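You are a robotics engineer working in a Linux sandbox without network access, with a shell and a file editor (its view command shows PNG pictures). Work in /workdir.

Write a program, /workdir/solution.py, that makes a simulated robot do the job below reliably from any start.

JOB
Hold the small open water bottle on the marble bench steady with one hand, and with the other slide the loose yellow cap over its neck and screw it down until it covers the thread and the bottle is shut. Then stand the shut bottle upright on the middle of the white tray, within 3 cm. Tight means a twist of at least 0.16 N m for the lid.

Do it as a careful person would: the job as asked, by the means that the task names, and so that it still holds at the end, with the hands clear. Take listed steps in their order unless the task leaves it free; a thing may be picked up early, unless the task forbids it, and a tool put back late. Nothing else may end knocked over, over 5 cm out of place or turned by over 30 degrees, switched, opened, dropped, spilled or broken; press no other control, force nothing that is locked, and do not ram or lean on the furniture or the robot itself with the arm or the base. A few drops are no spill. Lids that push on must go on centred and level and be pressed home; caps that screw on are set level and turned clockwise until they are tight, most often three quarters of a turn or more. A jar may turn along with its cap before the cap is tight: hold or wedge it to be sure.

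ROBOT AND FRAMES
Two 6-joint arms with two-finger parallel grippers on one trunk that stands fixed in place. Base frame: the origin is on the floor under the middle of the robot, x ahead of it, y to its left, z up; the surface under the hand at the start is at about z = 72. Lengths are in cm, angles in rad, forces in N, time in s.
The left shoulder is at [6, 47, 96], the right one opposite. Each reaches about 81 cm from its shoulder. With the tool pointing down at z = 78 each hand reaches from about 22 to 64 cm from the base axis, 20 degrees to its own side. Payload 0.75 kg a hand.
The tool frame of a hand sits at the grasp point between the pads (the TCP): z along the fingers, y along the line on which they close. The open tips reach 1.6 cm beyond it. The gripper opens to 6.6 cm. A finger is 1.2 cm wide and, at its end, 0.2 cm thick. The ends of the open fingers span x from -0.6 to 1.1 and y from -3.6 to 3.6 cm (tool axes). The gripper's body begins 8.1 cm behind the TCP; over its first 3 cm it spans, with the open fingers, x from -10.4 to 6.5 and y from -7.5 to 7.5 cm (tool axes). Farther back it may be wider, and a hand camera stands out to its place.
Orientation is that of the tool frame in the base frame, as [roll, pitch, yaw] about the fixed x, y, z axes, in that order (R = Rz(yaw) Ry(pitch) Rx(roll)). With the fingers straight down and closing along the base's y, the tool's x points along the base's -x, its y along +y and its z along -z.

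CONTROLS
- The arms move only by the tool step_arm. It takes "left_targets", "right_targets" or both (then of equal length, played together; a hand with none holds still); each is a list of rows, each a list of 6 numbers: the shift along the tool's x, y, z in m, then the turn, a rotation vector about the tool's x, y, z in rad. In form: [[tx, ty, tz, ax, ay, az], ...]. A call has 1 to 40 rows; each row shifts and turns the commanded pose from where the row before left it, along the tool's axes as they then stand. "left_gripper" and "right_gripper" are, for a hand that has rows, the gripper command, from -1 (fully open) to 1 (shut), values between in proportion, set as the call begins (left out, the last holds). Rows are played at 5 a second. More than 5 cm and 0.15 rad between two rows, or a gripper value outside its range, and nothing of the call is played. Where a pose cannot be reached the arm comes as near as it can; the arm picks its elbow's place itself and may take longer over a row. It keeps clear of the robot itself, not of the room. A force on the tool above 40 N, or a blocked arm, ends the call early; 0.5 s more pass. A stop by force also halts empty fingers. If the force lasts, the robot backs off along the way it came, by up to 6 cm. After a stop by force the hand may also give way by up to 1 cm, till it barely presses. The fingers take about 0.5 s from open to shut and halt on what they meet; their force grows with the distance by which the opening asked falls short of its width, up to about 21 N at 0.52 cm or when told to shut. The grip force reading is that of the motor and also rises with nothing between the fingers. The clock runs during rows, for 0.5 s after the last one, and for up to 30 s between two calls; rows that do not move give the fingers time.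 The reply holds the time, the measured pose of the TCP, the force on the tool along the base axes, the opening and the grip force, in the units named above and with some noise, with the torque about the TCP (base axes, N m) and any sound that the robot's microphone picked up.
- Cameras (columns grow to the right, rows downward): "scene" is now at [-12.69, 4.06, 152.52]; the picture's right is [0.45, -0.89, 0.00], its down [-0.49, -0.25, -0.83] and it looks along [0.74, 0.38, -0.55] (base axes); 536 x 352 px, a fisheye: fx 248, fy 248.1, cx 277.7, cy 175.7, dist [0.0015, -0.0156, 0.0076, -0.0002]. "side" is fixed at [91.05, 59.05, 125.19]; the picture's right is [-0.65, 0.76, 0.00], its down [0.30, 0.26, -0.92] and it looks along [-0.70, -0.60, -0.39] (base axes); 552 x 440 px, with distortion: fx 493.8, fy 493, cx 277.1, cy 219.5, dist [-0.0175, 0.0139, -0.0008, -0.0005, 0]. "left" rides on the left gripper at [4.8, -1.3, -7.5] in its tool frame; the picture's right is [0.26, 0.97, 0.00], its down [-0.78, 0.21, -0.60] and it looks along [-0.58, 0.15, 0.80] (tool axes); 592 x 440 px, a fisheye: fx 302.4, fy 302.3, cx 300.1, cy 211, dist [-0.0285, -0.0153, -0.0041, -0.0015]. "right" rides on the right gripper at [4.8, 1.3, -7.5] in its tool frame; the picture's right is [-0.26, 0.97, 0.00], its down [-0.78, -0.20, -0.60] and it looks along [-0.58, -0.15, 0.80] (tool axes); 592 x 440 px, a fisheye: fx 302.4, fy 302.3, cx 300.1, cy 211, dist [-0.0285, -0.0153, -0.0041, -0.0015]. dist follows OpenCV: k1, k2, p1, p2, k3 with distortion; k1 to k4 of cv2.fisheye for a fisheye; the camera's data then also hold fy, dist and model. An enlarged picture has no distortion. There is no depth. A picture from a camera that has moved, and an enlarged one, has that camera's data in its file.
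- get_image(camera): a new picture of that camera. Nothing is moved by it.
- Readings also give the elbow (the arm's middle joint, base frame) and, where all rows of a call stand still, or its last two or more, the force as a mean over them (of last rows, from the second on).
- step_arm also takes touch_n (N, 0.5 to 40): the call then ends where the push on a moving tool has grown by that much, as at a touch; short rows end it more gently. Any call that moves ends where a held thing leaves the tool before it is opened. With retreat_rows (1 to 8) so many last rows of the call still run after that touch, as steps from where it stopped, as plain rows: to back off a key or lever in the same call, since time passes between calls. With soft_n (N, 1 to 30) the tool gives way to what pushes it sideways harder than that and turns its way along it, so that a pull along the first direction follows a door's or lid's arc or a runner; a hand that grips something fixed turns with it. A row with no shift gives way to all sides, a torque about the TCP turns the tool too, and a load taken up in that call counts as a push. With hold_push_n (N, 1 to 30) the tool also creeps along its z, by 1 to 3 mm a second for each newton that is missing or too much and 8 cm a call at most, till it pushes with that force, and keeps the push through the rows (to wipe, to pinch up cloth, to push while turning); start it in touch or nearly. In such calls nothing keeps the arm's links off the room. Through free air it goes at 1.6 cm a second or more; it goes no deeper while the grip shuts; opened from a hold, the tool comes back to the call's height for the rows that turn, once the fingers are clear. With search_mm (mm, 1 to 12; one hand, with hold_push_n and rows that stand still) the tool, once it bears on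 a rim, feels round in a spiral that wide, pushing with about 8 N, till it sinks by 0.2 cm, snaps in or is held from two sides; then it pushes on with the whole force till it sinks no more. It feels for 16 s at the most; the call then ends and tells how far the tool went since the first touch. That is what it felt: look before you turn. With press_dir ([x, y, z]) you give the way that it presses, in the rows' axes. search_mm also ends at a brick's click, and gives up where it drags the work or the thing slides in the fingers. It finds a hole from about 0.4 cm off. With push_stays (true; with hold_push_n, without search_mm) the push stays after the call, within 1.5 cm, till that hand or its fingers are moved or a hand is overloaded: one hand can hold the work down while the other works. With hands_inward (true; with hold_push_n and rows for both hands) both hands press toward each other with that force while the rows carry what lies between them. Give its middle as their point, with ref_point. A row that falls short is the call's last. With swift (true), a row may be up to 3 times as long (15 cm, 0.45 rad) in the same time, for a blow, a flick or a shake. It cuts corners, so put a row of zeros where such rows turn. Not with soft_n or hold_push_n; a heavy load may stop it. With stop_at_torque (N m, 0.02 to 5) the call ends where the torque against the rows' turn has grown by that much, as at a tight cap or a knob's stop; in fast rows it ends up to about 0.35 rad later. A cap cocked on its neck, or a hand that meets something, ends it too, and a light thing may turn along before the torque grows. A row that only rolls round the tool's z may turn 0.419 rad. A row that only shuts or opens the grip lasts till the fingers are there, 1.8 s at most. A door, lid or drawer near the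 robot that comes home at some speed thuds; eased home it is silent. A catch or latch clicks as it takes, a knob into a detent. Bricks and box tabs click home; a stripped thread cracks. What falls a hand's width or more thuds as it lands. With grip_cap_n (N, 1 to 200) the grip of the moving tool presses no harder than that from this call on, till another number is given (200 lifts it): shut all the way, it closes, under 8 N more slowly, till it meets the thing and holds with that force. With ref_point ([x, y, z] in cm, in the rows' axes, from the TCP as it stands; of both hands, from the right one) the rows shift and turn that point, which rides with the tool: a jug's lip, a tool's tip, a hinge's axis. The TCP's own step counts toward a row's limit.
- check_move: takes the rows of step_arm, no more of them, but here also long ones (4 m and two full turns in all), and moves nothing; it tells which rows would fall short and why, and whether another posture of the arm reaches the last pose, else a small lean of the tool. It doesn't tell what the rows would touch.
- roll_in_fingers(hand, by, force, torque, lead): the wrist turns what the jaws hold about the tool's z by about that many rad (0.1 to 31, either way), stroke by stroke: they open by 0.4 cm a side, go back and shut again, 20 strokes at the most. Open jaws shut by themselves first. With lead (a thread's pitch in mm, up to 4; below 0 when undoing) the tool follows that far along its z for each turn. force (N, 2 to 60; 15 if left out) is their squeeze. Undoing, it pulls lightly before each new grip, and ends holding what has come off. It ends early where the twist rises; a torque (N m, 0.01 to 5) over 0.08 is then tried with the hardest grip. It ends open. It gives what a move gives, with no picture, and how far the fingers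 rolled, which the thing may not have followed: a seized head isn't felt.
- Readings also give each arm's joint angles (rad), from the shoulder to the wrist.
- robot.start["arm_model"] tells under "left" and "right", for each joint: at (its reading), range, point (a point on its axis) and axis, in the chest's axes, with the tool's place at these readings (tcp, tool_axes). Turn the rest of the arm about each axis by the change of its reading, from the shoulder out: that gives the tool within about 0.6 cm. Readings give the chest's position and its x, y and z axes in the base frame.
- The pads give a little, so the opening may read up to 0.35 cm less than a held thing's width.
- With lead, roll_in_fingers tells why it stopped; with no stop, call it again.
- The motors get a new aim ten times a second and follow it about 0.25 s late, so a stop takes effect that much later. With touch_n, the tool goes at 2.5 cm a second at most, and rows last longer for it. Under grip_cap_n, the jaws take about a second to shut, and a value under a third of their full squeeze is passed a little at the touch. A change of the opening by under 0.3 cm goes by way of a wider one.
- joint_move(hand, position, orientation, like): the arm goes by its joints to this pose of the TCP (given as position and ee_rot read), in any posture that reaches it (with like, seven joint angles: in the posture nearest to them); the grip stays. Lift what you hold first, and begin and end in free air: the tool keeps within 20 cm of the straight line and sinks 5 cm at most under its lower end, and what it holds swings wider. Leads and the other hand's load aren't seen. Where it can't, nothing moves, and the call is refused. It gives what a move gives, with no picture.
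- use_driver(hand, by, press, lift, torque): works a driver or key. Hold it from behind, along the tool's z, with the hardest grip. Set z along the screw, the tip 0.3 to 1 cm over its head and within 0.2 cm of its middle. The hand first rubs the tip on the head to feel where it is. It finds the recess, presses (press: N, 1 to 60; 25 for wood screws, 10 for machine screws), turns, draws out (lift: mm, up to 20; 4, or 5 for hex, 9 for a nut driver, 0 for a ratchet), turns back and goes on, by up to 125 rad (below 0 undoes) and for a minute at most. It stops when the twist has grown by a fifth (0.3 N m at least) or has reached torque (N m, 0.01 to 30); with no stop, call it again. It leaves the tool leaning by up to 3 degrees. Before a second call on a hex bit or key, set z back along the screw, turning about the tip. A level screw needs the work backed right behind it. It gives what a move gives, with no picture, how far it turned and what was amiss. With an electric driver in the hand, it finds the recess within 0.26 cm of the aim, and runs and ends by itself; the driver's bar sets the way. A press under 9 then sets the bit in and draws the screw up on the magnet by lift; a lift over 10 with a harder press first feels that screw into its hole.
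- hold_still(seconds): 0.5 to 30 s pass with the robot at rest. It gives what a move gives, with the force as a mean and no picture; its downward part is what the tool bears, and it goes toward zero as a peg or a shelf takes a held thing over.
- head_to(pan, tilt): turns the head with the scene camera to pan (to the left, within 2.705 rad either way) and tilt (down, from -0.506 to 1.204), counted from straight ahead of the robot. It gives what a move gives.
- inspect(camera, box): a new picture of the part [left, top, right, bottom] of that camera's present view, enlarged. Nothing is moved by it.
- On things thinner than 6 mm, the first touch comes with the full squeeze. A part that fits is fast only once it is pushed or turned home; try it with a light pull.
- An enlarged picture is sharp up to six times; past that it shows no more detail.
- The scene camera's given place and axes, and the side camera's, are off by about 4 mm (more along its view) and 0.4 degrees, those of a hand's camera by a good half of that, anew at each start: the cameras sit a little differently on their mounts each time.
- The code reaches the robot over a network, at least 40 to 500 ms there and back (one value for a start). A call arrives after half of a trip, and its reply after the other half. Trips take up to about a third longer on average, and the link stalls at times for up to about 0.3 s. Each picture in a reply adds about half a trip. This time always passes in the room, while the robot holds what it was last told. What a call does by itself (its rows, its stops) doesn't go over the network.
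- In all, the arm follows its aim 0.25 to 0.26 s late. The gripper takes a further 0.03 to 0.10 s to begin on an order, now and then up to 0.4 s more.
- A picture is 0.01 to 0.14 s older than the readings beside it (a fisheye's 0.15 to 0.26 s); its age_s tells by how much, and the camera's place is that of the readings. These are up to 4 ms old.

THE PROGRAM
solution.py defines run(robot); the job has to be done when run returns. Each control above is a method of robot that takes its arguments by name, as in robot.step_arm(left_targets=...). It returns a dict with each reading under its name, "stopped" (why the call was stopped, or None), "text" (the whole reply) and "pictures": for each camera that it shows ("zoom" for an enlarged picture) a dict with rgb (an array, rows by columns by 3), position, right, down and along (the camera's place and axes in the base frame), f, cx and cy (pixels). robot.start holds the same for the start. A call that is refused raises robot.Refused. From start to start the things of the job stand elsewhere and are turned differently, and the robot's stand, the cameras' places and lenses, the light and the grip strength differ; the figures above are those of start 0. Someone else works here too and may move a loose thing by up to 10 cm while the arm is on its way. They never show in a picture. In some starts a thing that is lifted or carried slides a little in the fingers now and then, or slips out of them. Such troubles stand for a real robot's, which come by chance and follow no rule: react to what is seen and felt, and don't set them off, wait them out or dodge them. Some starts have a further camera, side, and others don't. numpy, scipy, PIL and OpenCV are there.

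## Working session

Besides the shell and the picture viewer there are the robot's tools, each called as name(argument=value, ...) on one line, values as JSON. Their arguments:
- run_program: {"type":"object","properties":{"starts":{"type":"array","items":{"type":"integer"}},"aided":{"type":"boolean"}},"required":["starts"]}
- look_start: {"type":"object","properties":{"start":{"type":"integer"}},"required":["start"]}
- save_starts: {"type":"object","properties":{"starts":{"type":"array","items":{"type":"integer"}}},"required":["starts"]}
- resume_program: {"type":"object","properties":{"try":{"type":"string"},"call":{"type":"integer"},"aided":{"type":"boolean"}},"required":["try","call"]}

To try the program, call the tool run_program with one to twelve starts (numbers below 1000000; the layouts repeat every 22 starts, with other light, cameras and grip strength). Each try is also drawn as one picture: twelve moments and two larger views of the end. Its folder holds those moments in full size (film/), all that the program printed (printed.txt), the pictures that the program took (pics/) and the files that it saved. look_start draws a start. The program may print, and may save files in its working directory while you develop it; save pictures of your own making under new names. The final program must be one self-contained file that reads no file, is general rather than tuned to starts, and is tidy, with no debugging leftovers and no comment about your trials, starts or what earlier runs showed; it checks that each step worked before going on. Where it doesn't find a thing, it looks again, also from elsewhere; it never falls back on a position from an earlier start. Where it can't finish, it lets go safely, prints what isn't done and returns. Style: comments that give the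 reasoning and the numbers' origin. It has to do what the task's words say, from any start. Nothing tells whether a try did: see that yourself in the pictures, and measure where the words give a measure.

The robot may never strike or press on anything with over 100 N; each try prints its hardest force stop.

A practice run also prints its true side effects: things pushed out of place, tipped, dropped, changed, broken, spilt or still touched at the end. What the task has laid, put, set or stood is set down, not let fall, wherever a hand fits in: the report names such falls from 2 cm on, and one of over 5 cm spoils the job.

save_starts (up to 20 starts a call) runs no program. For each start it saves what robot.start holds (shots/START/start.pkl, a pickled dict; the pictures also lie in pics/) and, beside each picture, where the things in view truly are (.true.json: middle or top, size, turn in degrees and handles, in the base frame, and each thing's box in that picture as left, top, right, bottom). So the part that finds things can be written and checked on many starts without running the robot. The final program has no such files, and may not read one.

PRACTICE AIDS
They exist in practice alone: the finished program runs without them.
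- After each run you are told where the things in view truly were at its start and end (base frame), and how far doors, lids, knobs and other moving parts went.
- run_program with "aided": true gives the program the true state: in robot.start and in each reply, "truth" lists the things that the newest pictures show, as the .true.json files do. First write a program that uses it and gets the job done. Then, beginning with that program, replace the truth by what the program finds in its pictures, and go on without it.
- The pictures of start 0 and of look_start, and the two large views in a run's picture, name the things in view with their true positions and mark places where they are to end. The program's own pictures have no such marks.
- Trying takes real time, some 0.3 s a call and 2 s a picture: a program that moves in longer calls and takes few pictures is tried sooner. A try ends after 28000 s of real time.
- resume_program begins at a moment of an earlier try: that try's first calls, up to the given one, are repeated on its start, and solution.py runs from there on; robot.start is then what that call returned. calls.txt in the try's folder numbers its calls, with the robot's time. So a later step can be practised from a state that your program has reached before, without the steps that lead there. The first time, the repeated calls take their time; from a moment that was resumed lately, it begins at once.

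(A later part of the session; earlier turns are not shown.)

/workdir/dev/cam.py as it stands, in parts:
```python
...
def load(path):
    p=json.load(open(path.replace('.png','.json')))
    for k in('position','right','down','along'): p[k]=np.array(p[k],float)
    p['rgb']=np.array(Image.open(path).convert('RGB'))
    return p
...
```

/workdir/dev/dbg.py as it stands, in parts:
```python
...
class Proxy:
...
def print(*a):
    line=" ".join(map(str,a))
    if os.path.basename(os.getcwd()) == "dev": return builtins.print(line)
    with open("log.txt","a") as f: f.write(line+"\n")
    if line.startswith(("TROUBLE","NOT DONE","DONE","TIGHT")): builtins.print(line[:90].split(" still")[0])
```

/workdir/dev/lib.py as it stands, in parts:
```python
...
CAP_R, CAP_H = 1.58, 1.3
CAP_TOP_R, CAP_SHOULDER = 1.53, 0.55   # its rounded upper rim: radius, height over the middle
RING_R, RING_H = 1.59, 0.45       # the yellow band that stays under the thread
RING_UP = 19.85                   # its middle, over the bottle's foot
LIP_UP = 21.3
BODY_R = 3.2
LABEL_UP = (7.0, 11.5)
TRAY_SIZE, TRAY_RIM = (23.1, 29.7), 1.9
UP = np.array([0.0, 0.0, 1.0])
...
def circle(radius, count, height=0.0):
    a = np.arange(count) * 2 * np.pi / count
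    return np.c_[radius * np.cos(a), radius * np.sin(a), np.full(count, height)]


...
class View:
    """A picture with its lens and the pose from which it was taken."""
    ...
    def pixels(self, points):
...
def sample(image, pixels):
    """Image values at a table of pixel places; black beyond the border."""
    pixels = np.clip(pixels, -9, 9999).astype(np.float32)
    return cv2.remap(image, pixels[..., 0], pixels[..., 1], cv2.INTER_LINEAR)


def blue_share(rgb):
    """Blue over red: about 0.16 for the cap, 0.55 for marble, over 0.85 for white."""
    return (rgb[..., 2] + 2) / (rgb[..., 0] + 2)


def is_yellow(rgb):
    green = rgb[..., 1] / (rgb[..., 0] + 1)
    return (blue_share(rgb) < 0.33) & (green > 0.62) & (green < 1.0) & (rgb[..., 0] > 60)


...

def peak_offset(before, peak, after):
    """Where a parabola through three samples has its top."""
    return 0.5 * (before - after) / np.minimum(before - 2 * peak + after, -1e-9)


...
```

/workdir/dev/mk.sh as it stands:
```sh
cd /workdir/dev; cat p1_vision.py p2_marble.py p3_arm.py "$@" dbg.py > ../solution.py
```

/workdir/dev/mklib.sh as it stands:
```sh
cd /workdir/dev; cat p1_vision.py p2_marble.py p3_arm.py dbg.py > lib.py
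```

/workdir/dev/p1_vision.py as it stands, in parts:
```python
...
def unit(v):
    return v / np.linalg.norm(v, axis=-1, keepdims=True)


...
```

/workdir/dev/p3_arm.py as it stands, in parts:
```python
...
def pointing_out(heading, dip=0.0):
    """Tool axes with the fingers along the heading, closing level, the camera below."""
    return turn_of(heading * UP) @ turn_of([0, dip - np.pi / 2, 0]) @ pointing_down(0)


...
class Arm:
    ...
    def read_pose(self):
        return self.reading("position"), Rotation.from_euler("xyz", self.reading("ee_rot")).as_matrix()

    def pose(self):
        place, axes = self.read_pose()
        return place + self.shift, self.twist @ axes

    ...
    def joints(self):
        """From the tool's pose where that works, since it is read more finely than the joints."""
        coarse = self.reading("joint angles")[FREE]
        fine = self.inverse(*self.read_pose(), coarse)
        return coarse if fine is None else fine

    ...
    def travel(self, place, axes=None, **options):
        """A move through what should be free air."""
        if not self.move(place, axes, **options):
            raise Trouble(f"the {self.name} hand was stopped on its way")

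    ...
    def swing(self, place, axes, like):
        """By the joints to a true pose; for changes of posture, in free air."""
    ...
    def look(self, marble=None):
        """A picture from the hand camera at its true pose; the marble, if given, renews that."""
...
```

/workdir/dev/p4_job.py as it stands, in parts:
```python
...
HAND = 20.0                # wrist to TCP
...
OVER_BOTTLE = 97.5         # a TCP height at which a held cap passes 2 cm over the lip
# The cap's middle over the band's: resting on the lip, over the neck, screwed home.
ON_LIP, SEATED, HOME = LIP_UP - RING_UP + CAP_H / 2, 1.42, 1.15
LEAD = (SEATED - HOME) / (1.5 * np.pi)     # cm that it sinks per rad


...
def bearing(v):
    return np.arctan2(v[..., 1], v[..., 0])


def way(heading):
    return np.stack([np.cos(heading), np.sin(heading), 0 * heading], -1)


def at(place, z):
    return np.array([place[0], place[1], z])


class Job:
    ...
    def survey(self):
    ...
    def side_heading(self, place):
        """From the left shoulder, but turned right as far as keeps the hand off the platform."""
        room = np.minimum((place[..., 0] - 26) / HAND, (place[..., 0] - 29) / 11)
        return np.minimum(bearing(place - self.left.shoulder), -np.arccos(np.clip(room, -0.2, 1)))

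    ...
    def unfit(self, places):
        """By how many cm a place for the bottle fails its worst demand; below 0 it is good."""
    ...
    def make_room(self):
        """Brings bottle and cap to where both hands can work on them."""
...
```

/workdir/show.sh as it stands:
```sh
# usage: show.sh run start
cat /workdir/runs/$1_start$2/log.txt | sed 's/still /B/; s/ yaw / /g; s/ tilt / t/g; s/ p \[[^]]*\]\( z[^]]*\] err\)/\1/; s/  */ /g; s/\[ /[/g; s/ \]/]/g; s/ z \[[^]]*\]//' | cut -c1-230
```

View /tmp/m.png

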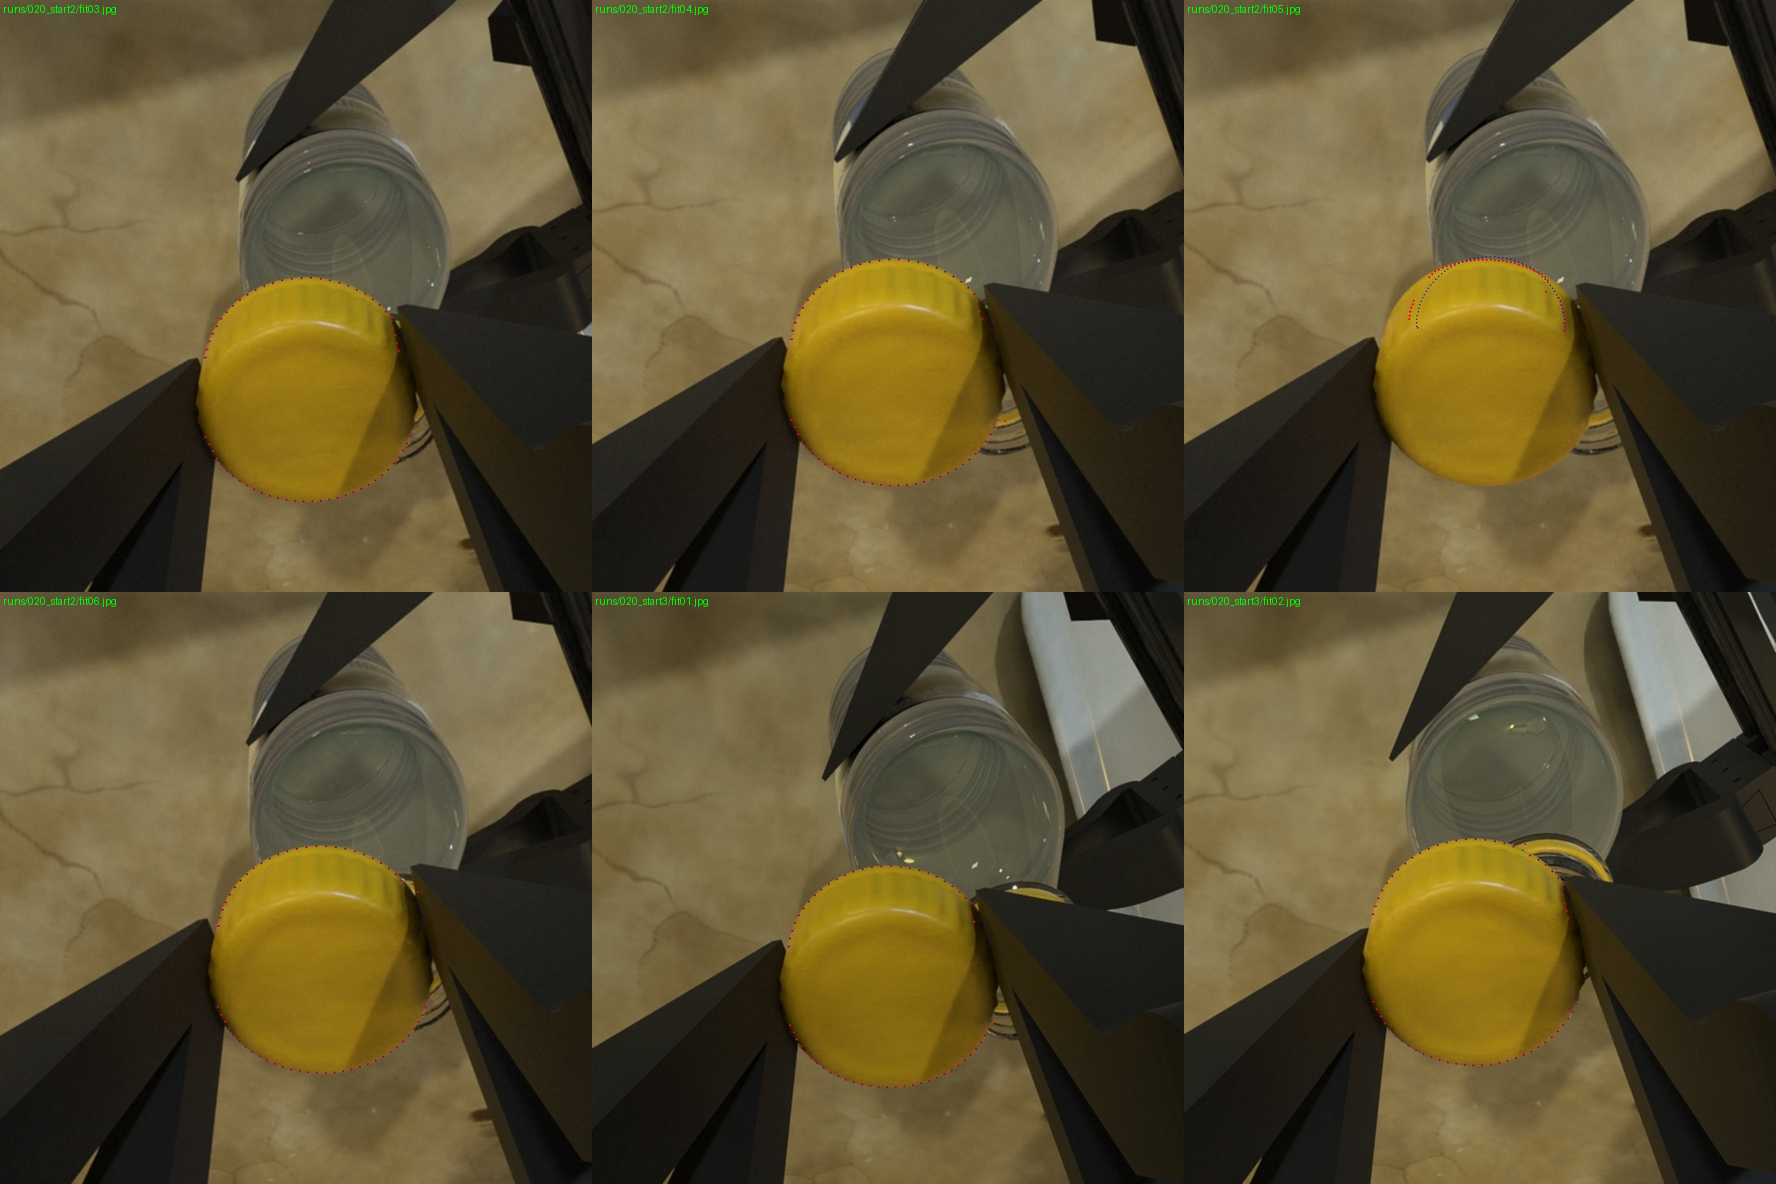

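```bash
cd /workdir; cat > dev/e11.py <<'E'

def run(robot):
    job=Job(Proxy(robot,robot.start))
    job.survey()
    if job.unfit(job.ring)>1: job.make_room(); job.survey()
    left=job.left; self=job
    heading = self.side_heading(self.ring)
    level, dipped, ahead = pointing_out(heading), pointing_out(heading, 0.6), way(heading)
    standoff = self.ring - 16 * ahead
    wrist = standoff - HAND * ahead - left.shoulder
    left.swing(at(standoff, 104), dipped, [-bearing(wrist), 0.2, 2.2, 0, -0.8, 0])
    D=[]
    def snap(tag,marble=None):
        v=left.look(marble)
        d=dict(v.__dict__); d['rgb']=d['rgb'].astype(np.uint8)
        D.append(dict(tag=tag,view=d,pose=left.pose(),read=left.read_pose(),joints=left.joints(),ring=job.ring,shift=left.shift,twist=left.twist))
    left.travel(standoff+4*UP,dipped); snap('stand',job.marble)
    neck = self.ring - 1.0 * UP
    left.travel(neck-10*ahead+3*UP,pointing_out(heading,0.5)); snap('s10',job.marble)
    left.travel(neck - 7 * ahead, level); snap('b7')
    left.travel(neck - 3.5 * ahead, level); snap('b3')
    left.travel(neck, level, pace=1.5); snap('neck')
    pickle.dump(D,open('left.pkl','wb'))
E
sh dev/mk.sh p4_job.py e11.py
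```

```text
(no output)
```

run_program(starts=[2,3,5,7,9,10], aided=true)

```text
start 2: the program ran to its end; ended at 61 s after 43 calls; force stops 0; side effects: none; picture: runs/021_start2/film.png
truly, at the start (base frame, cm): still water bottle middle [54.1, -11.1, 82.6], turned 97.0 degrees; white tray middle [37.4, 21.8, 72.9], turned -122.0 degrees; lid middle [39.0, -20.0, 72.6], turned -90.0 degrees; flask lid middle [72.5, -0.9, 101.2], turned -87.0 degrees; steel flask middle [72.6, -2.4, 86.6], turned -87.0 degrees
truly, at the end (base frame, cm): still water bottle middle [32.6, -5.5, 82.6], turned 117.0 degrees; white tray middle [37.4, 21.8, 72.9], turned -122.0 degrees; lid middle [39.0, -20.0, 72.6], turned -90.0 degrees; steel flask middle [72.6, -2.4, 86.6], turned -87.0 degrees; flask lid middle [72.5, -0.9, 101.2], turned -87.0 degrees

start 3: the program ran to its end; ended at 22 s after 18 calls; force stops 0; side effects: none; picture: runs/021_start3/film.png
truly, at the start (base frame, cm): still water bottle middle [33.4, -5.2, 82.6], turned 165.0 degrees; white tray middle [37.4, 16.8, 72.9], turned 11.0 degrees; lid middle [39.0, -20.0, 72.6], turned -90.0 degrees
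truly, at the end (base frame, cm): still water bottle middle [33.4, -5.2, 82.6], turned 165.0 degrees; white tray middle [37.4, 16.8, 72.9], turned 11.0 degrees; lid middle [39.0, -20.0, 72.6], turned -90.0 degrees; steel flask middle [72.6, -2.4, 86.6], turned -87.0 degrees; flask lid middle [72.5, -0.9, 101.2], turned -87.0 degrees

start 5: the program ran to its end; ended at 30 s after 18 calls; force stops 0; side effects: none; picture: runs/021_start5/film.png
truly, at the start (base frame, cm): still water bottle middle [31.8, -5.5, 82.6], turned -34.0 degrees; white tray middle [40.3, 22.3, 72.9], turned 30.0 degrees; lid middle [39.0, -20.0, 72.6], turned -90.0 degrees; flask lid middle [72.5, -0.9, 101.2], turned -87.0 degrees; steel flask middle [72.6, -2.4, 86.6], turned -87.0 degrees
truly, at the end (base frame, cm): still water bottle middle [31.8, -5.5, 82.6], turned -34.0 degrees; white tray middle [40.3, 22.3, 72.9], turned 30.0 degrees; lid middle [39.0, -20.0, 72.6], turned -90.0 degrees; steel flask middle [72.6, -2.4, 86.6], turned -87.0 degrees; flask lid middle [72.5, -0.9, 101.2], turned -87.0 degrees

start 7: the program ran to its end; ended at 24 s after 18 calls; force stops 0; side effects: none; picture: runs/021_start7/film.png
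truly, at the start (base frame, cm): still water bottle middle [41.1, -9.4, 82.6], turned -122.0 degrees; white tray middle [44.9, 16.5, 72.9], turned -127.0 degrees; lid middle [39.0, -25.0, 72.6], turned -90.0 degrees
truly, at the end (base frame, cm): still water bottle middle [41.1, -9.4, 82.6], turned -122.0 degrees; white tray middle [44.9, 16.5, 72.9], turned -127.0 degrees; lid middle [39.0, -25.0, 72.6], turned -90.0 degrees; steel flask middle [72.6, -7.5, 86.6], turned -87.0 degrees; flask lid middle [72.5, -5.9, 101.2], turned -87.0 degrees

start 9: the program ran to its end; ended at 23 s after 18 calls; force stops 0; side effects: none; picture: runs/021_start9/film.png
truly, at the start (base frame, cm): still water bottle middle [41.4, -7.4, 82.6], turned 119.0 degrees; white tray middle [39.8, 16.4, 72.9], turned 98.0 degrees; lid middle [39.0, -25.0, 72.6], turned -90.0 degrees; flask lid middle [72.5, -5.9, 101.2], turned -87.0 degrees; steel flask middle [72.6, -7.5, 86.6], turned -87.0 degrees
truly, at the end (base frame, cm): still water bottle middle [41.4, -7.4, 82.6], turned 119.0 degrees; white tray middle [39.8, 16.4, 72.9], turned 98.0 degrees; lid middle [39.0, -25.0, 72.6], turned -90.0 degrees; steel flask middle [72.6, -7.5, 86.6], turned -87.0 degrees; flask lid middle [72.5, -5.9, 101.2], turned -87.0 degrees

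start 10: the program ran to its end; ended at 67 s after 42 calls; force stops 0; side effects: none; picture: runs/021_start10/film.png
truly, at the start (base frame, cm): still water bottle middle [47.7, -4.2, 82.6], turned 54.0 degrees; white tray middle [40.5, 34.1, 72.9], turned 20.0 degrees; lid middle [39.0, -20.0, 72.6], turned -90.0 degrees; flask lid middle [72.5, -0.9, 101.2], turned -87.0 degrees
truly, at the end (base frame, cm): still water bottle middle [32.3, -5.5, 82.6], turned 66.0 degrees; white tray middle [40.5, 34.1, 72.9], turned 20.0 degrees; lid middle [39.0, -20.0, 72.6], turned -90.0 degrees; steel flask middle [72.6, -2.5, 86.6], turned -87.0 degrees; flask lid middle [72.5, -0.9, 101.2], turned -87.0 degrees
```

```bash
cd /workdir; for s in 2 3 5 7 9 10; do sh show.sh 021 $s | grep "look left"; done; python3 - <<'E'
import pickle,numpy as np,cv2
rows=[]
for s in (2,3,7,10):
    D=pickle.load(open(f'/workdir/runs/021_start{s}/left.pkl','rb'))
    rows.append(np.hstack([cv2.resize(d['view']['rgb'],None,fx=.7,fy=.7,interpolation=cv2.INTER_AREA) for d in D[1:]]))
cv2.imwrite('/tmp/m.png',np.vstack(rows)[...,::-1])
E
```

```text
 look left True (355, 430) shift [1.25 0.29 0.62] twist [-3.4 4.63 6.27]
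 look left True (289, 352) shift [1.63 0.47 0.58] twist [-2.94 4.72 6.55]
 look left True (371, 425) shift [-1.16 0.29 0.88] twist [-0.93 -1.49 -2.1]
 look left True (311, 348) shift [-0.47 0.47 1.22] twist [-1.46 -2.86 -0.46]
 look left True (366, 409) shift [-0.11 -0.24 -0.32] twist [0.14 -0.13 0.27]
 look left True (316, 361) shift [-0.02 -0.24 -0.35] twist [0.16 -0.23 0.37]
 look left True (297, 347) shift [1.04 0.52 0.23] twist [-2.56 2.21 2.37]
 look left True (232, 274) shift [1.14 0.6 0.18] twist [-2.62 2.35 2.33]
 look left True (357, 417) shift [1.39 1.32 -0.7] twist [2.2 1.54 1.47]
 look left True (268, 313) shift [1.72 1.3 -0.8] twist [2.17 1.55 1.45]
 look left True (405, 431) shift [-1.35 -0.46 0.8] twist [-1.81 -1.02 -2.8]
 look left True (343, 370) shift [-0.8 -0.39 1.19] twist [-2.34 -2.3 -1.58]
```

View /tmp/m.png

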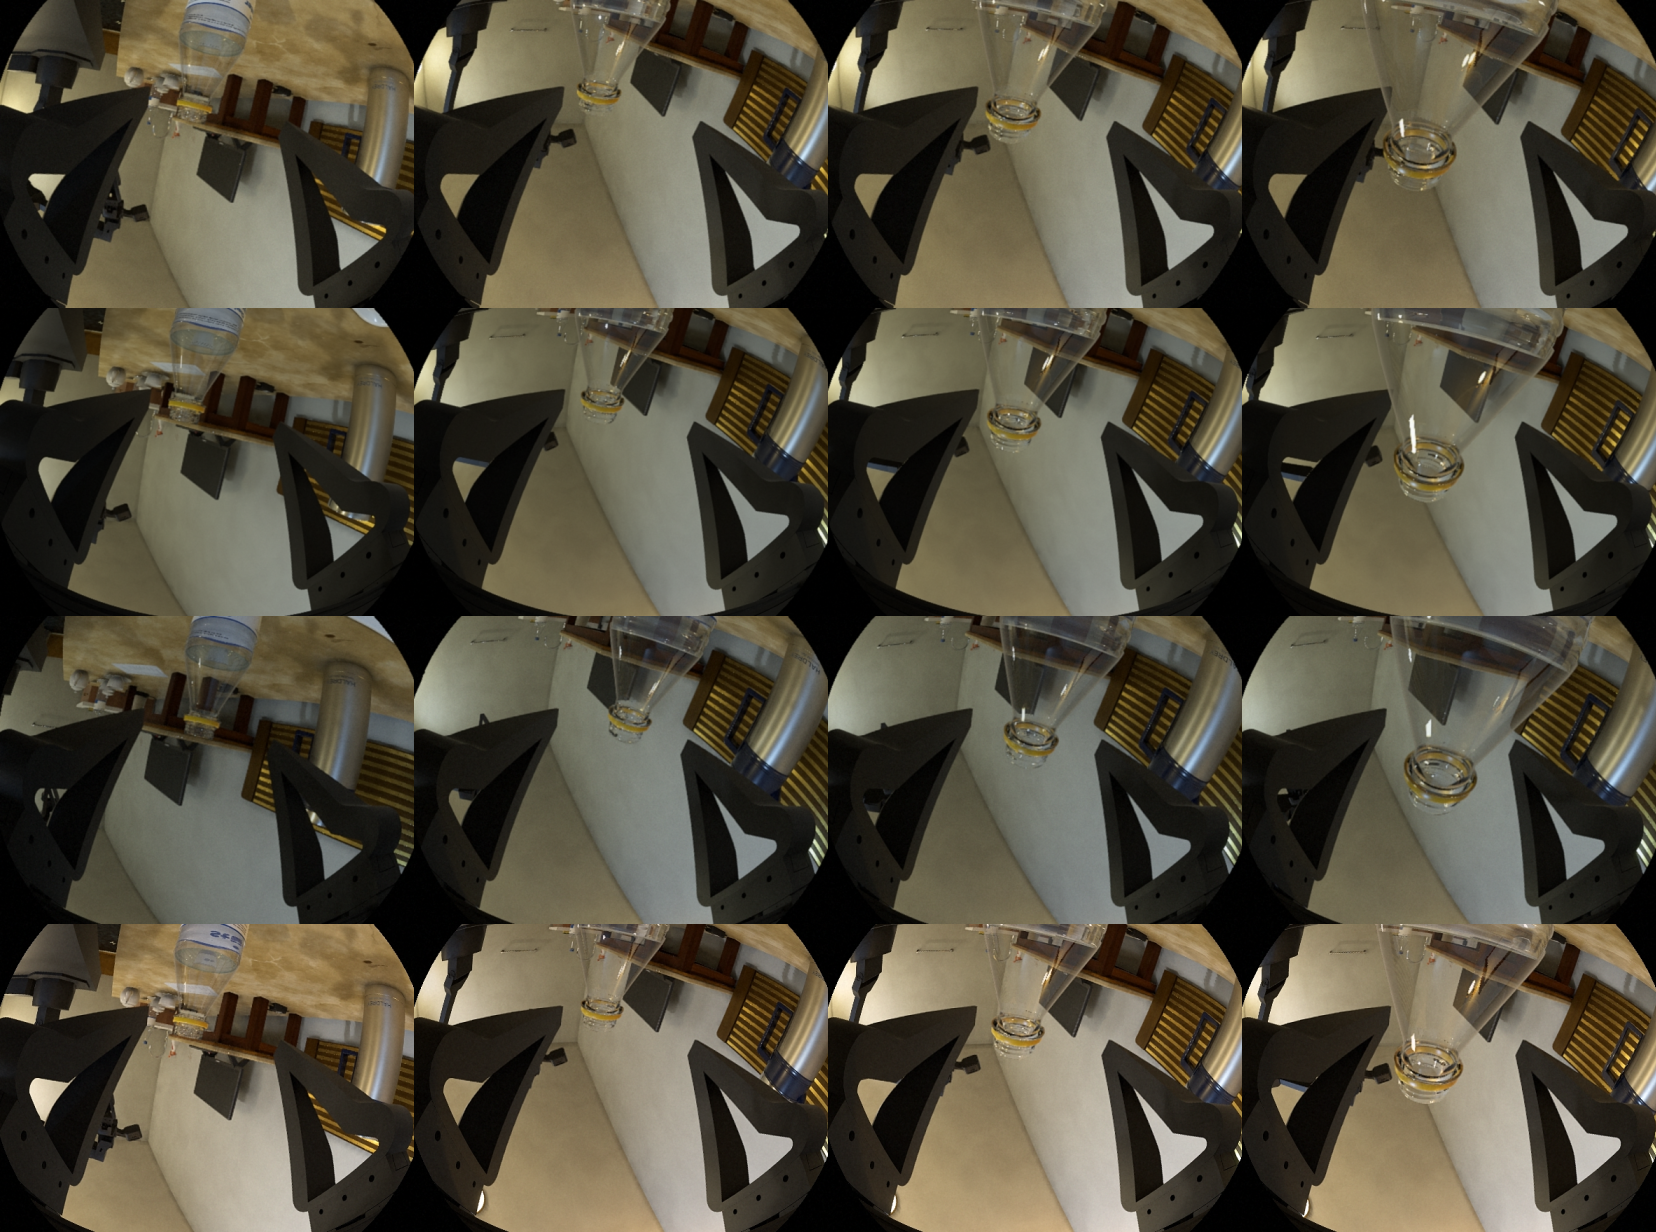

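```bash
cd /workdir/dev; sh mklib.sh; cat > t6.py <<'E'
from lib import *
rows=[]
for s in (2,3,7,10):
    D=pickle.load(open(f'/workdir/runs/021_start{s}/left.pkl','rb'))
    row=[]
    for d in D[2:]:
        v=View.__new__(View); v.__dict__.update(d['view']); v.rgb=v.rgb.astype(np.float32)
        c=np.round(v.pixels(d['ring'])).astype(int)
        x0,y0=c[0]-120,max(c[1]-60,0)
        crop=v.rgb[y0:y0+120,x0:x0+200]
        m=is_yellow(crop)[...,None]*255.*np.ones(3)
        row.append(np.vstack([cv2.resize(crop,None,fx=2.5,fy=2.5,interpolation=cv2.INTER_CUBIC),cv2.resize(m,None,fx=2.5,fy=2.5,interpolation=cv2.INTER_NEAREST)[60:220]]))
    rows.append(np.hstack(row))
cv2.imwrite('/tmp/m.png',np.clip(np.vstack(rows[:3]),0,255).astype(np.uint8)[...,::-1])
E
python3 t6.py
```

```text
(no output)
```

View /tmp/m.png

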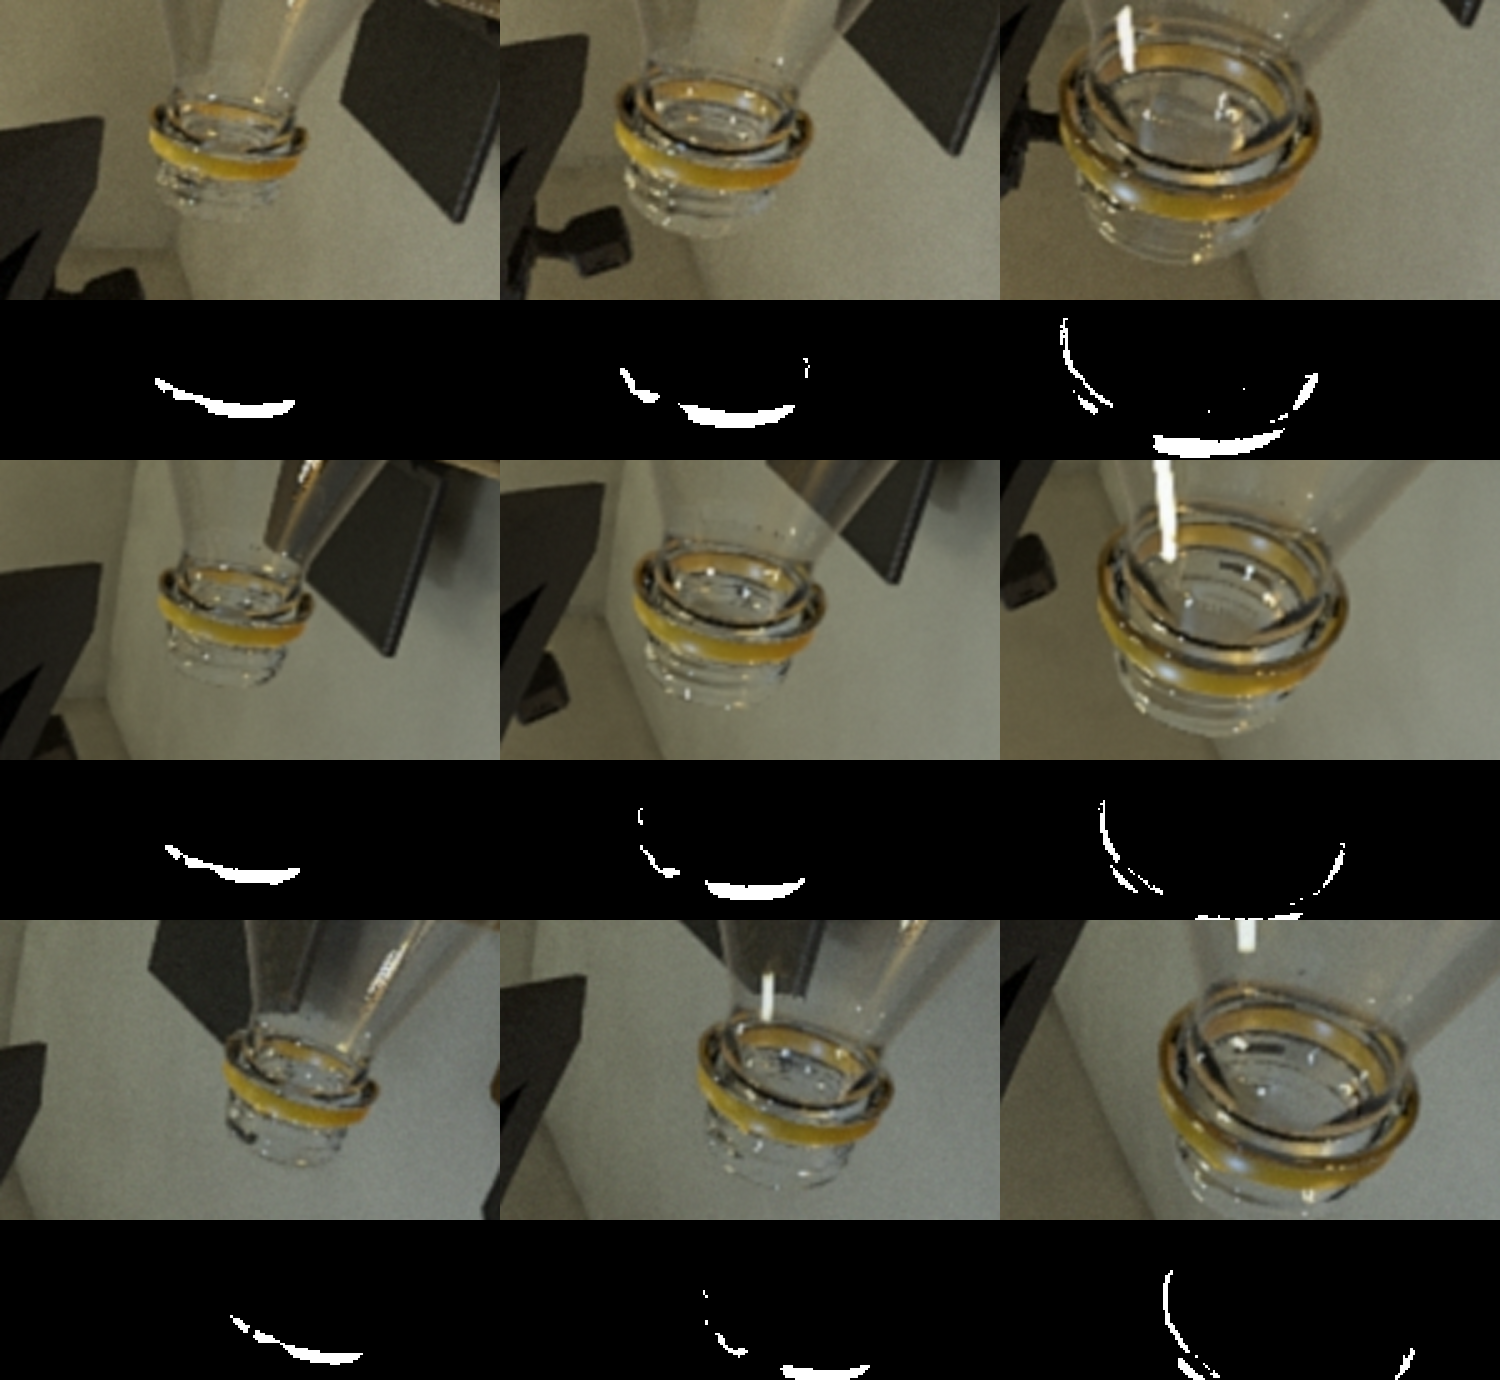

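```bash
cd /workdir/dev; python3 - <<'E'
p='p1_vision.py'; s=open(p).read()
s=s.replace('''def peak_offset(''','''def find_neck(view, guess, capped):
    """The band's middle as seen from below, known by the top edge of the yellow, or None."""
    radius, height = (CAP_TOP_R, HOME + CAP_SHOULDER) if capped else (RING_R, RING_H / 2)
    outward = circle(1, 48)
    outward = outward[outward @ (view.place - guess) > 0]
    shares = blue_share(cv2.GaussianBlur(view.rgb, (0, 0), 1.0))
    for step, counts, rim in ((0.17, (15, 15, 8), 0.2), (0.04, (8, 8, 8), 0.1)):
        spots = guess + step * np.mgrid[tuple(np.s_[-n:n + 1] for n in counts)].reshape(3, -1).T
        outside, inside = (sample(shares, view.pixels(spots[:, None] + r * outward + height * UP))
                           for r in (radius + rim, radius - rim))
        score = (np.minimum(outside, 0.5) - np.minimum(inside, 0.5)).mean(1)
        guess = spots[score.argmax()]
    print("   neck score", round(float(score.max()), 3))  #DBG
    return guess if score.max() > 0.08 else None


def peak_offset(''')
s=s.replace('''BODY_R = 3.2
''','''# The cap's middle over the band's: resting on the lip, over the neck, screwed home.
ON_LIP, SEATED, HOME = LIP_UP - RING_UP + CAP_H / 2, 1.42, 1.15
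BODY_R = 3.2
''')
open(p,'w').write(s)
p='p4_job.py'; s=open(p).read()
s=s.replace('''# The cap's middle over the band's: resting on the lip, over the neck, screwed home.
ON_LIP, SEATED, HOME = LIP_UP - RING_UP + CAP_H / 2, 1.42, 1.15
''','')
open(p,'w').write(s)
E
sh mklib.sh; cat > t6.py <<'E'
from lib import *
import time
rows=[]
for s in (2,3,5,7,9,10):
    D=pickle.load(open(f'/workdir/runs/021_start{s}/left.pkl','rb'))
    row=[]
    for d in D[1:]:
        v=View.__new__(View); v.__dict__.update(d['view']); v.rgb=v.rgb.astype(np.float32)
        t=time.time(); r=find_neck(v,d['ring'],False)
        print(s,d['tag'],None if r is None else r-d['ring'],round(time.time()-t,2))
        if r is None: r=d['ring']
        c=np.round(v.pixels(r)).astype(int)
        x0,y0=c[0]-80,max(c[1]-50,0)
        im=cv2.resize(v.rgb[y0:y0+110,x0:x0+160],None,fx=2.2,fy=2.2,interpolation=cv2.INTER_CUBIC)
        for p in v.pixels(r+circle(RING_R,40,RING_H/2)): cv2.circle(im,tuple(int(round(k)) for k in (p-[x0,y0]+.5)*2.2-.5),1,(255,0,0),-1)
        row.append(im)
    rows.append(np.hstack(row))
cv2.imwrite('/tmp/m.png',np.clip(np.vstack(rows),0,255).astype(np.uint8)[...,::-1])
E
python3 t6.py | paste - -
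```

```text
   neck score 0.072	2 s10 None 0.17
   neck score 0.169	2 b7 [-1.28 -1.13  0.29] 0.14
   neck score 0.173	2 b3 [-1.45 -0.49 -0.18] 0.15
   neck score 0.162	2 neck [-1.58 -0.15 -0.65] 0.14
   neck score 0.071	3 s10 None 0.14
   neck score 0.162	3 b7 [-0.67 -2.1   0.86] 0.14
   neck score 0.133	3 b3 [-1.24 -0.28 -0.18] 0.16
   neck score 0.135	3 neck [-1.03 -0.32 -0.27] 0.14
   neck score 0.071	5 s10 None 0.14
   neck score 0.186	5 b7 [-0.13 -0.79  0.16] 0.14
   neck score 0.161	5 b3 [-0.22 -0.46  0.04] 0.14
   neck score 0.132	5 neck [-0.52  0.36 -0.7 ] 0.14
   neck score 0.091	7 s10 [1.97 2.36 0.21] 0.15
   neck score 0.156	7 b7 [ 0.54 -0.66  0.54] 0.15
   neck score 0.133	7 b3 [-0.27  0.23 -0.14] 0.13
   neck score 0.105	7 neck [-0.12 -0.05  0.19] 0.15
   neck score 0.1	9 s10 [1.44 2.55 0.47] 0.15
   neck score 0.141	9 b7 [-0.39 -0.75  0.8 ] 0.14
   neck score 0.125	9 b3 [-0.95  0.19  0.2 ] 0.15
   neck score 0.087	9 neck [-0.44 -0.33  1.22] 0.14
   neck score 0.081	10 s10 [ 0.34 -1.44 -0.51] 0.14
   neck score 0.17	10 b7 [-0.55 -2.43  0.3 ] 0.14
   neck score 0.18	10 b3 [-0.6  -1.64 -0.01] 0.14
   neck score 0.148	10 neck [-0.69 -0.83 -0.48] 0.13
```

View /tmp/m.png

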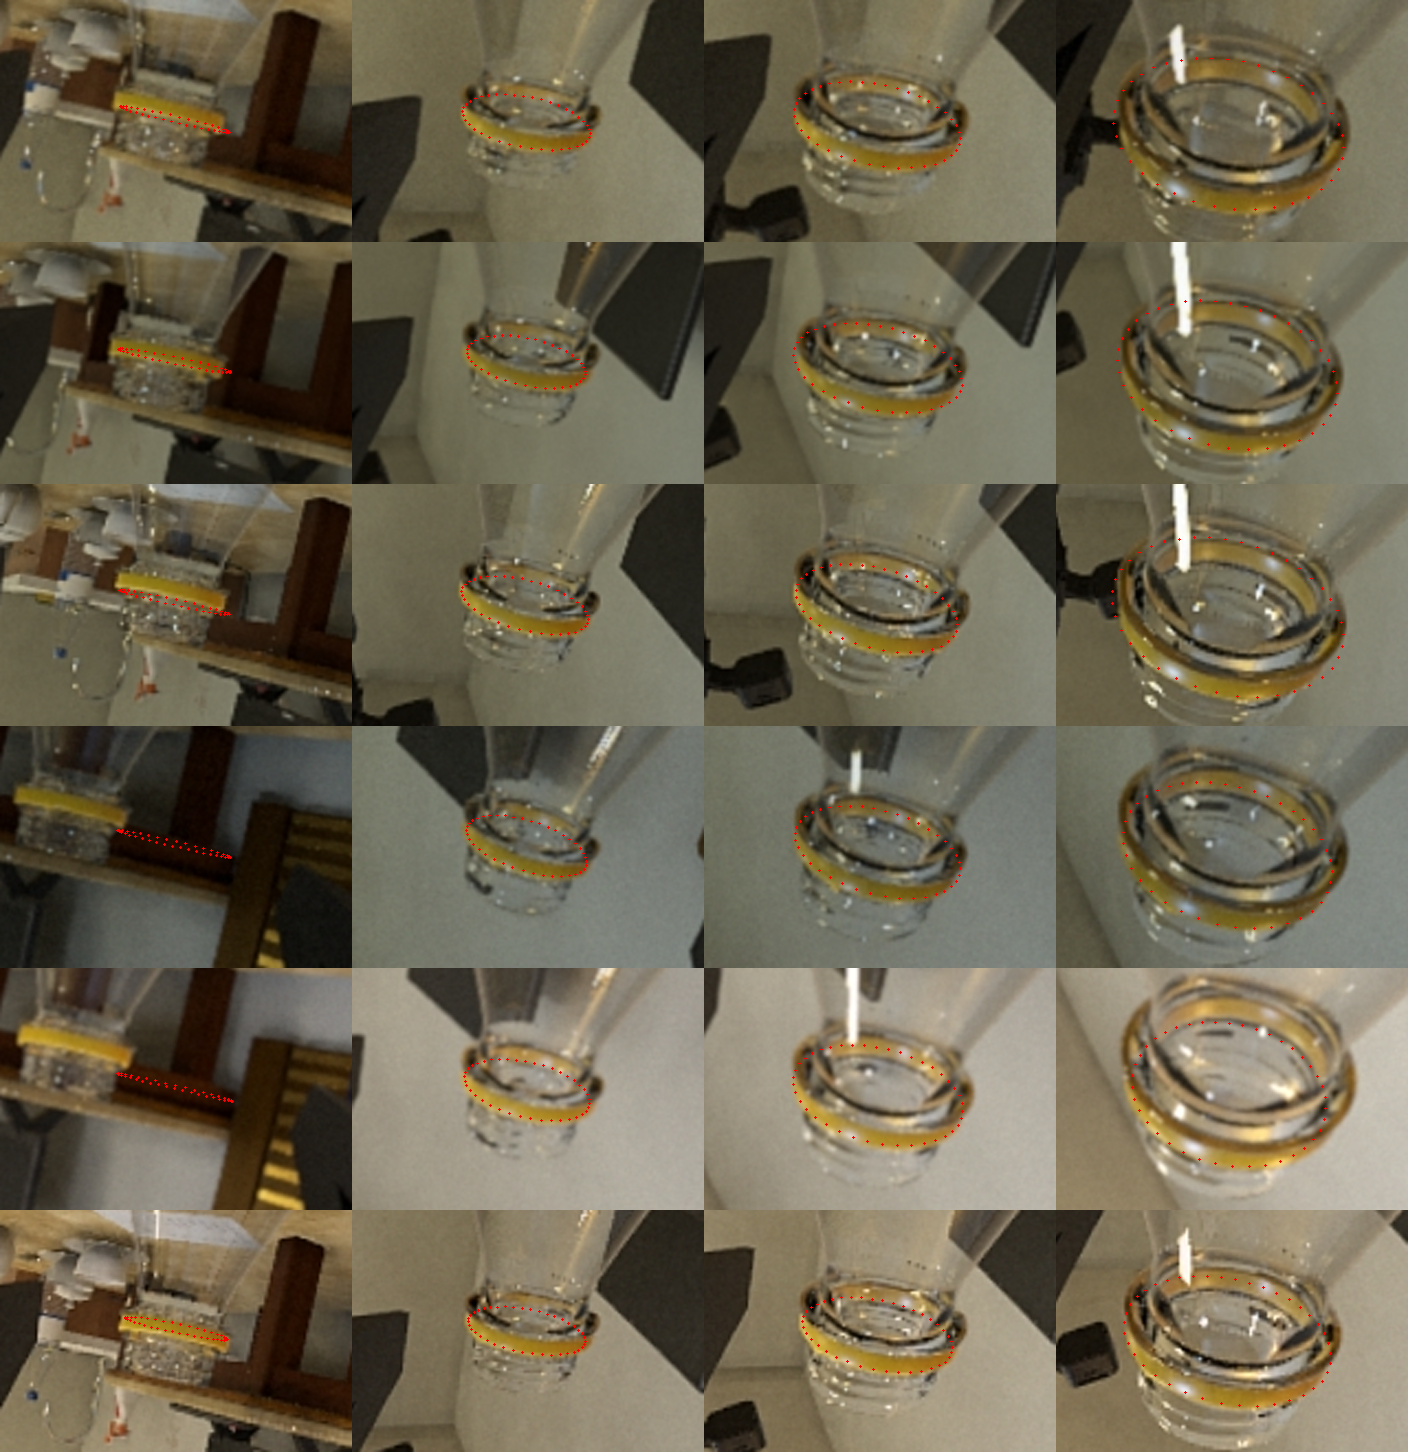

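```bash
cd /workdir/dev; python3 - <<'E'
p='p1_vision.py'; s=open(p).read()
a=s.index('def find_neck'); b=s.index('def peak_offset')
s=s[:a]+'''def find_neck(view, guess, capped):
    """The band's middle as seen from below, by the outline of the yellow, or None."""
    outward = circle(1, 48)
    facing = outward @ unit((view.place - guess) * [1, 1, 0])
    front, sides = outward[facing > 0], outward[np.abs(facing + 0.15) < 0.35]
    radius, height = (CAP_TOP_R, HOME + CAP_SHOULDER) if capped else (RING_R, RING_H / 2)
    outline = np.r_[radius * front + height * UP, RING_R * sides - RING_H / 4 * UP]
    outward = np.r_[front, sides]
    shares = np.minimum(blue_share(cv2.GaussianBlur(view.rgb, (0, 0), 1.0)), 0.65)
    for step, counts, rim in ((0.15, (17, 17, 7), 0.14), (0.04, (9, 9, 9), 0.08)):
        spots = guess + step * np.mgrid[tuple(np.s_[-n:n + 1] for n in counts)].reshape(3, -1).T
        outside, inside = (sample(shares, view.pixels(spots[:, None] + outline + r * outward))
                           for r in (rim, -rim))
        score = (outside - inside).mean(1)
        guess = spots[score.argmax()]
    print("   neck score", round(float(score.max()), 3))  #DBG
    return guess if score.max() > 0.08 else None


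'''+s[b:]
open(p,'w').write(s)
E
sh mklib.sh; sed -i 's/D\[1:\]/D[2:]/' t6.py; python3 t6.py | paste - -
```

```text
   neck score 0.159	2 b7 [-1.57 -0.2  -0.18] 0.28
   neck score 0.204	2 b3 [-1.54 -0.26 -0.3 ] 0.23
   neck score 0.223	2 neck [-1.57 -0.24 -0.51] 0.22
   neck score 0.156	3 b7 [-1.23 -0.73  0.16] 0.23
   neck score 0.181	3 b3 [-1.08 -0.65  0.12] 0.23
   neck score 0.22	3 neck [-0.97 -0.46 -0.06] 0.22
   neck score 0.163	5 b7 [-0.41 -0.09 -0.18] 0.22
   neck score 0.176	5 b3 [-0.41  0.02 -0.25] 0.22
   neck score 0.212	5 neck [-0.45  0.11 -0.41] 0.22
   neck score 0.142	7 b7 [ 0.12 -0.16  0.23] 0.23
   neck score 0.174	7 b3 [-0.25  0.17 -0.06] 0.22
   neck score 0.209	7 neck [-0.37  0.22 -0.22] 0.22
   neck score 0.155	9 b7 [-0.94  0.04  0.3 ] 0.2
   neck score 0.186	9 b3 [-1.04  0.32  0.09] 0.21
   neck score 0.187	9 neck [-1.04  0.48 -0.1 ] 0.21
   neck score 0.154	10 b7 [-1.08 -0.81 -0.44] 0.22
   neck score 0.172	10 b3 [-0.9  -0.86 -0.49] 0.22
   neck score 0.213	10 neck [-0.75 -0.75 -0.56] 0.22
```

View /tmp/m.png

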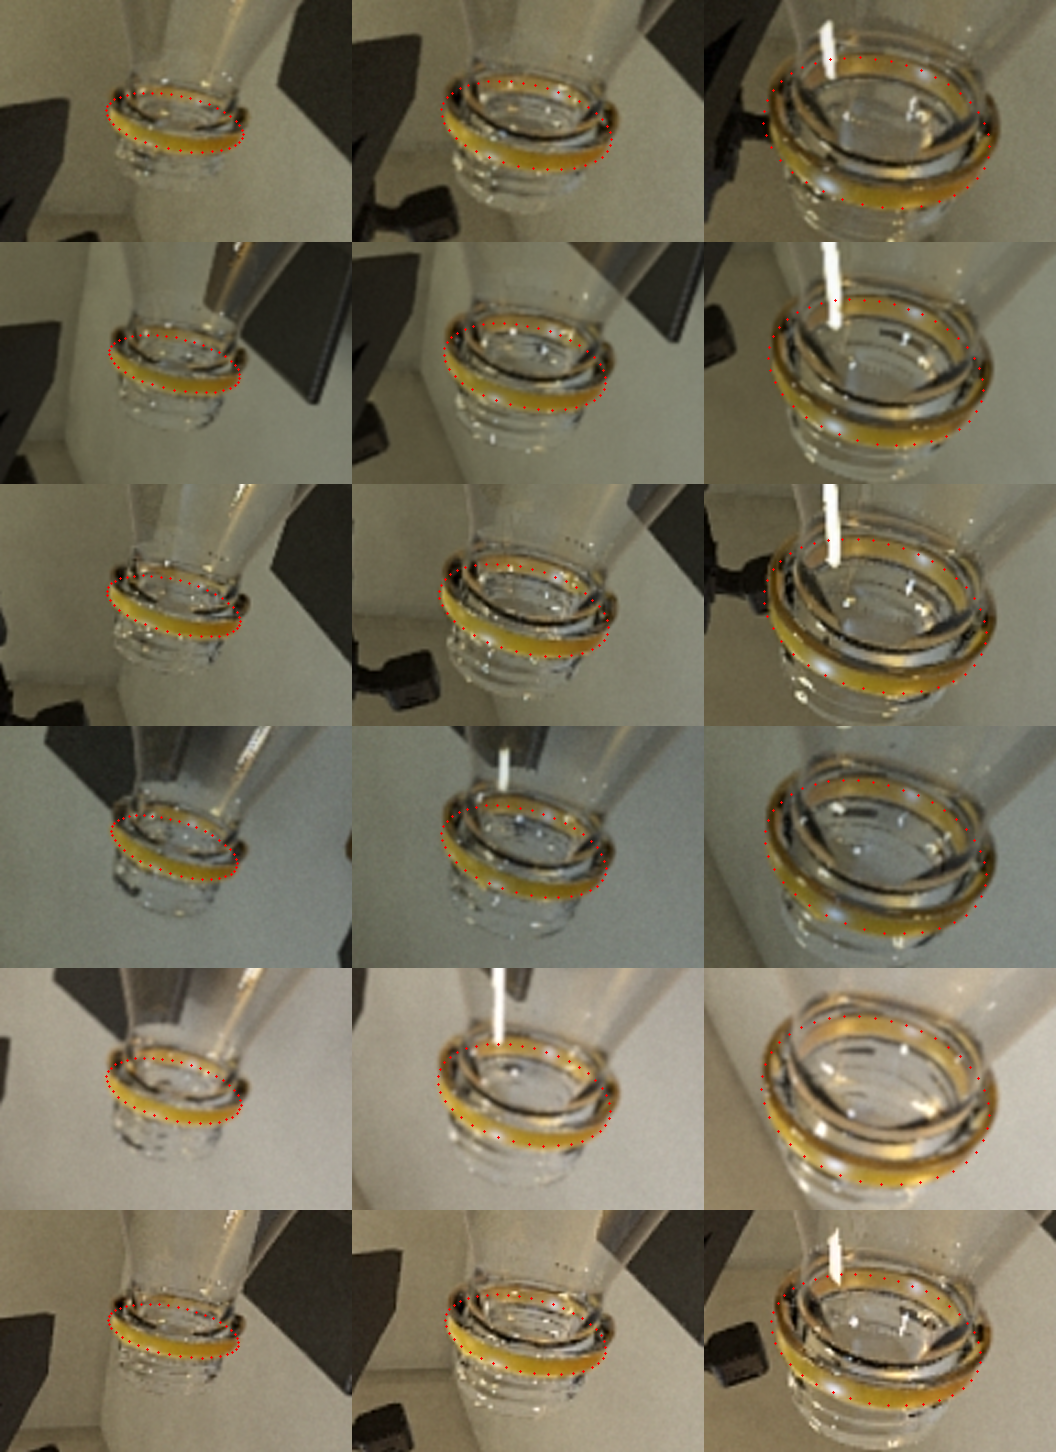

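```bash
cd /workdir/dev; cat > t7.py <<'E'
from lib import *
tiles=[]
for s in range(0,12):
    st=pickle.load(open(f'../shots/{s}/start.pkl','rb'))
    v=View(st['pictures']['right'])
    p=np.array(st['right_position']);R=Rotation.from_euler('xyz',st['right_ee_rot']).as_matrix()
    print(s,(v.place-p)@R,st['right_grip_width'])
    for side in(-1,1):
        tip=p+R@[0,side*3.35,1.6]
        c=v.pixels(tip);x0,y0=np.round(c).astype(int)-25
        im=cv2.resize(v.rgb[y0:y0+50,x0:x0+50],None,fx=4,fy=4,interpolation=cv2.INTER_CUBIC)
        cv2.circle(im,tuple(int(k) for k in (c-[x0,y0]+.5)*4),2,(255,0,0),-1)
        tiles.append(im)
cv2.imwrite('/tmp/m.png',np.clip(np.vstack([np.hstack(tiles[i:i+6]) for i in range(0,24,6)]),0,255).astype(np.uint8)[...,::-1])
E
python3 t7.py
```

```text
0 [ 4.78  1.31 -7.46] 6.6
1 [ 4.82  1.26 -7.44] 6.59
2 [ 4.78  1.26 -7.46] 6.61
3 [ 4.72  1.29 -7.48] 6.6
4 [ 4.79  1.23 -7.46] 6.6
5 [ 4.76  1.19 -7.47] 6.59
6 [ 4.74  1.31 -7.44] 6.6
7 [ 4.77  1.3  -7.45] 6.61
8 [ 4.73  1.24 -7.44] 6.6
9 [ 4.8   1.23 -7.42] 6.6
10 [ 4.8   1.28 -7.44] 6.6
11 [ 4.77  1.33 -7.44] 6.6
```

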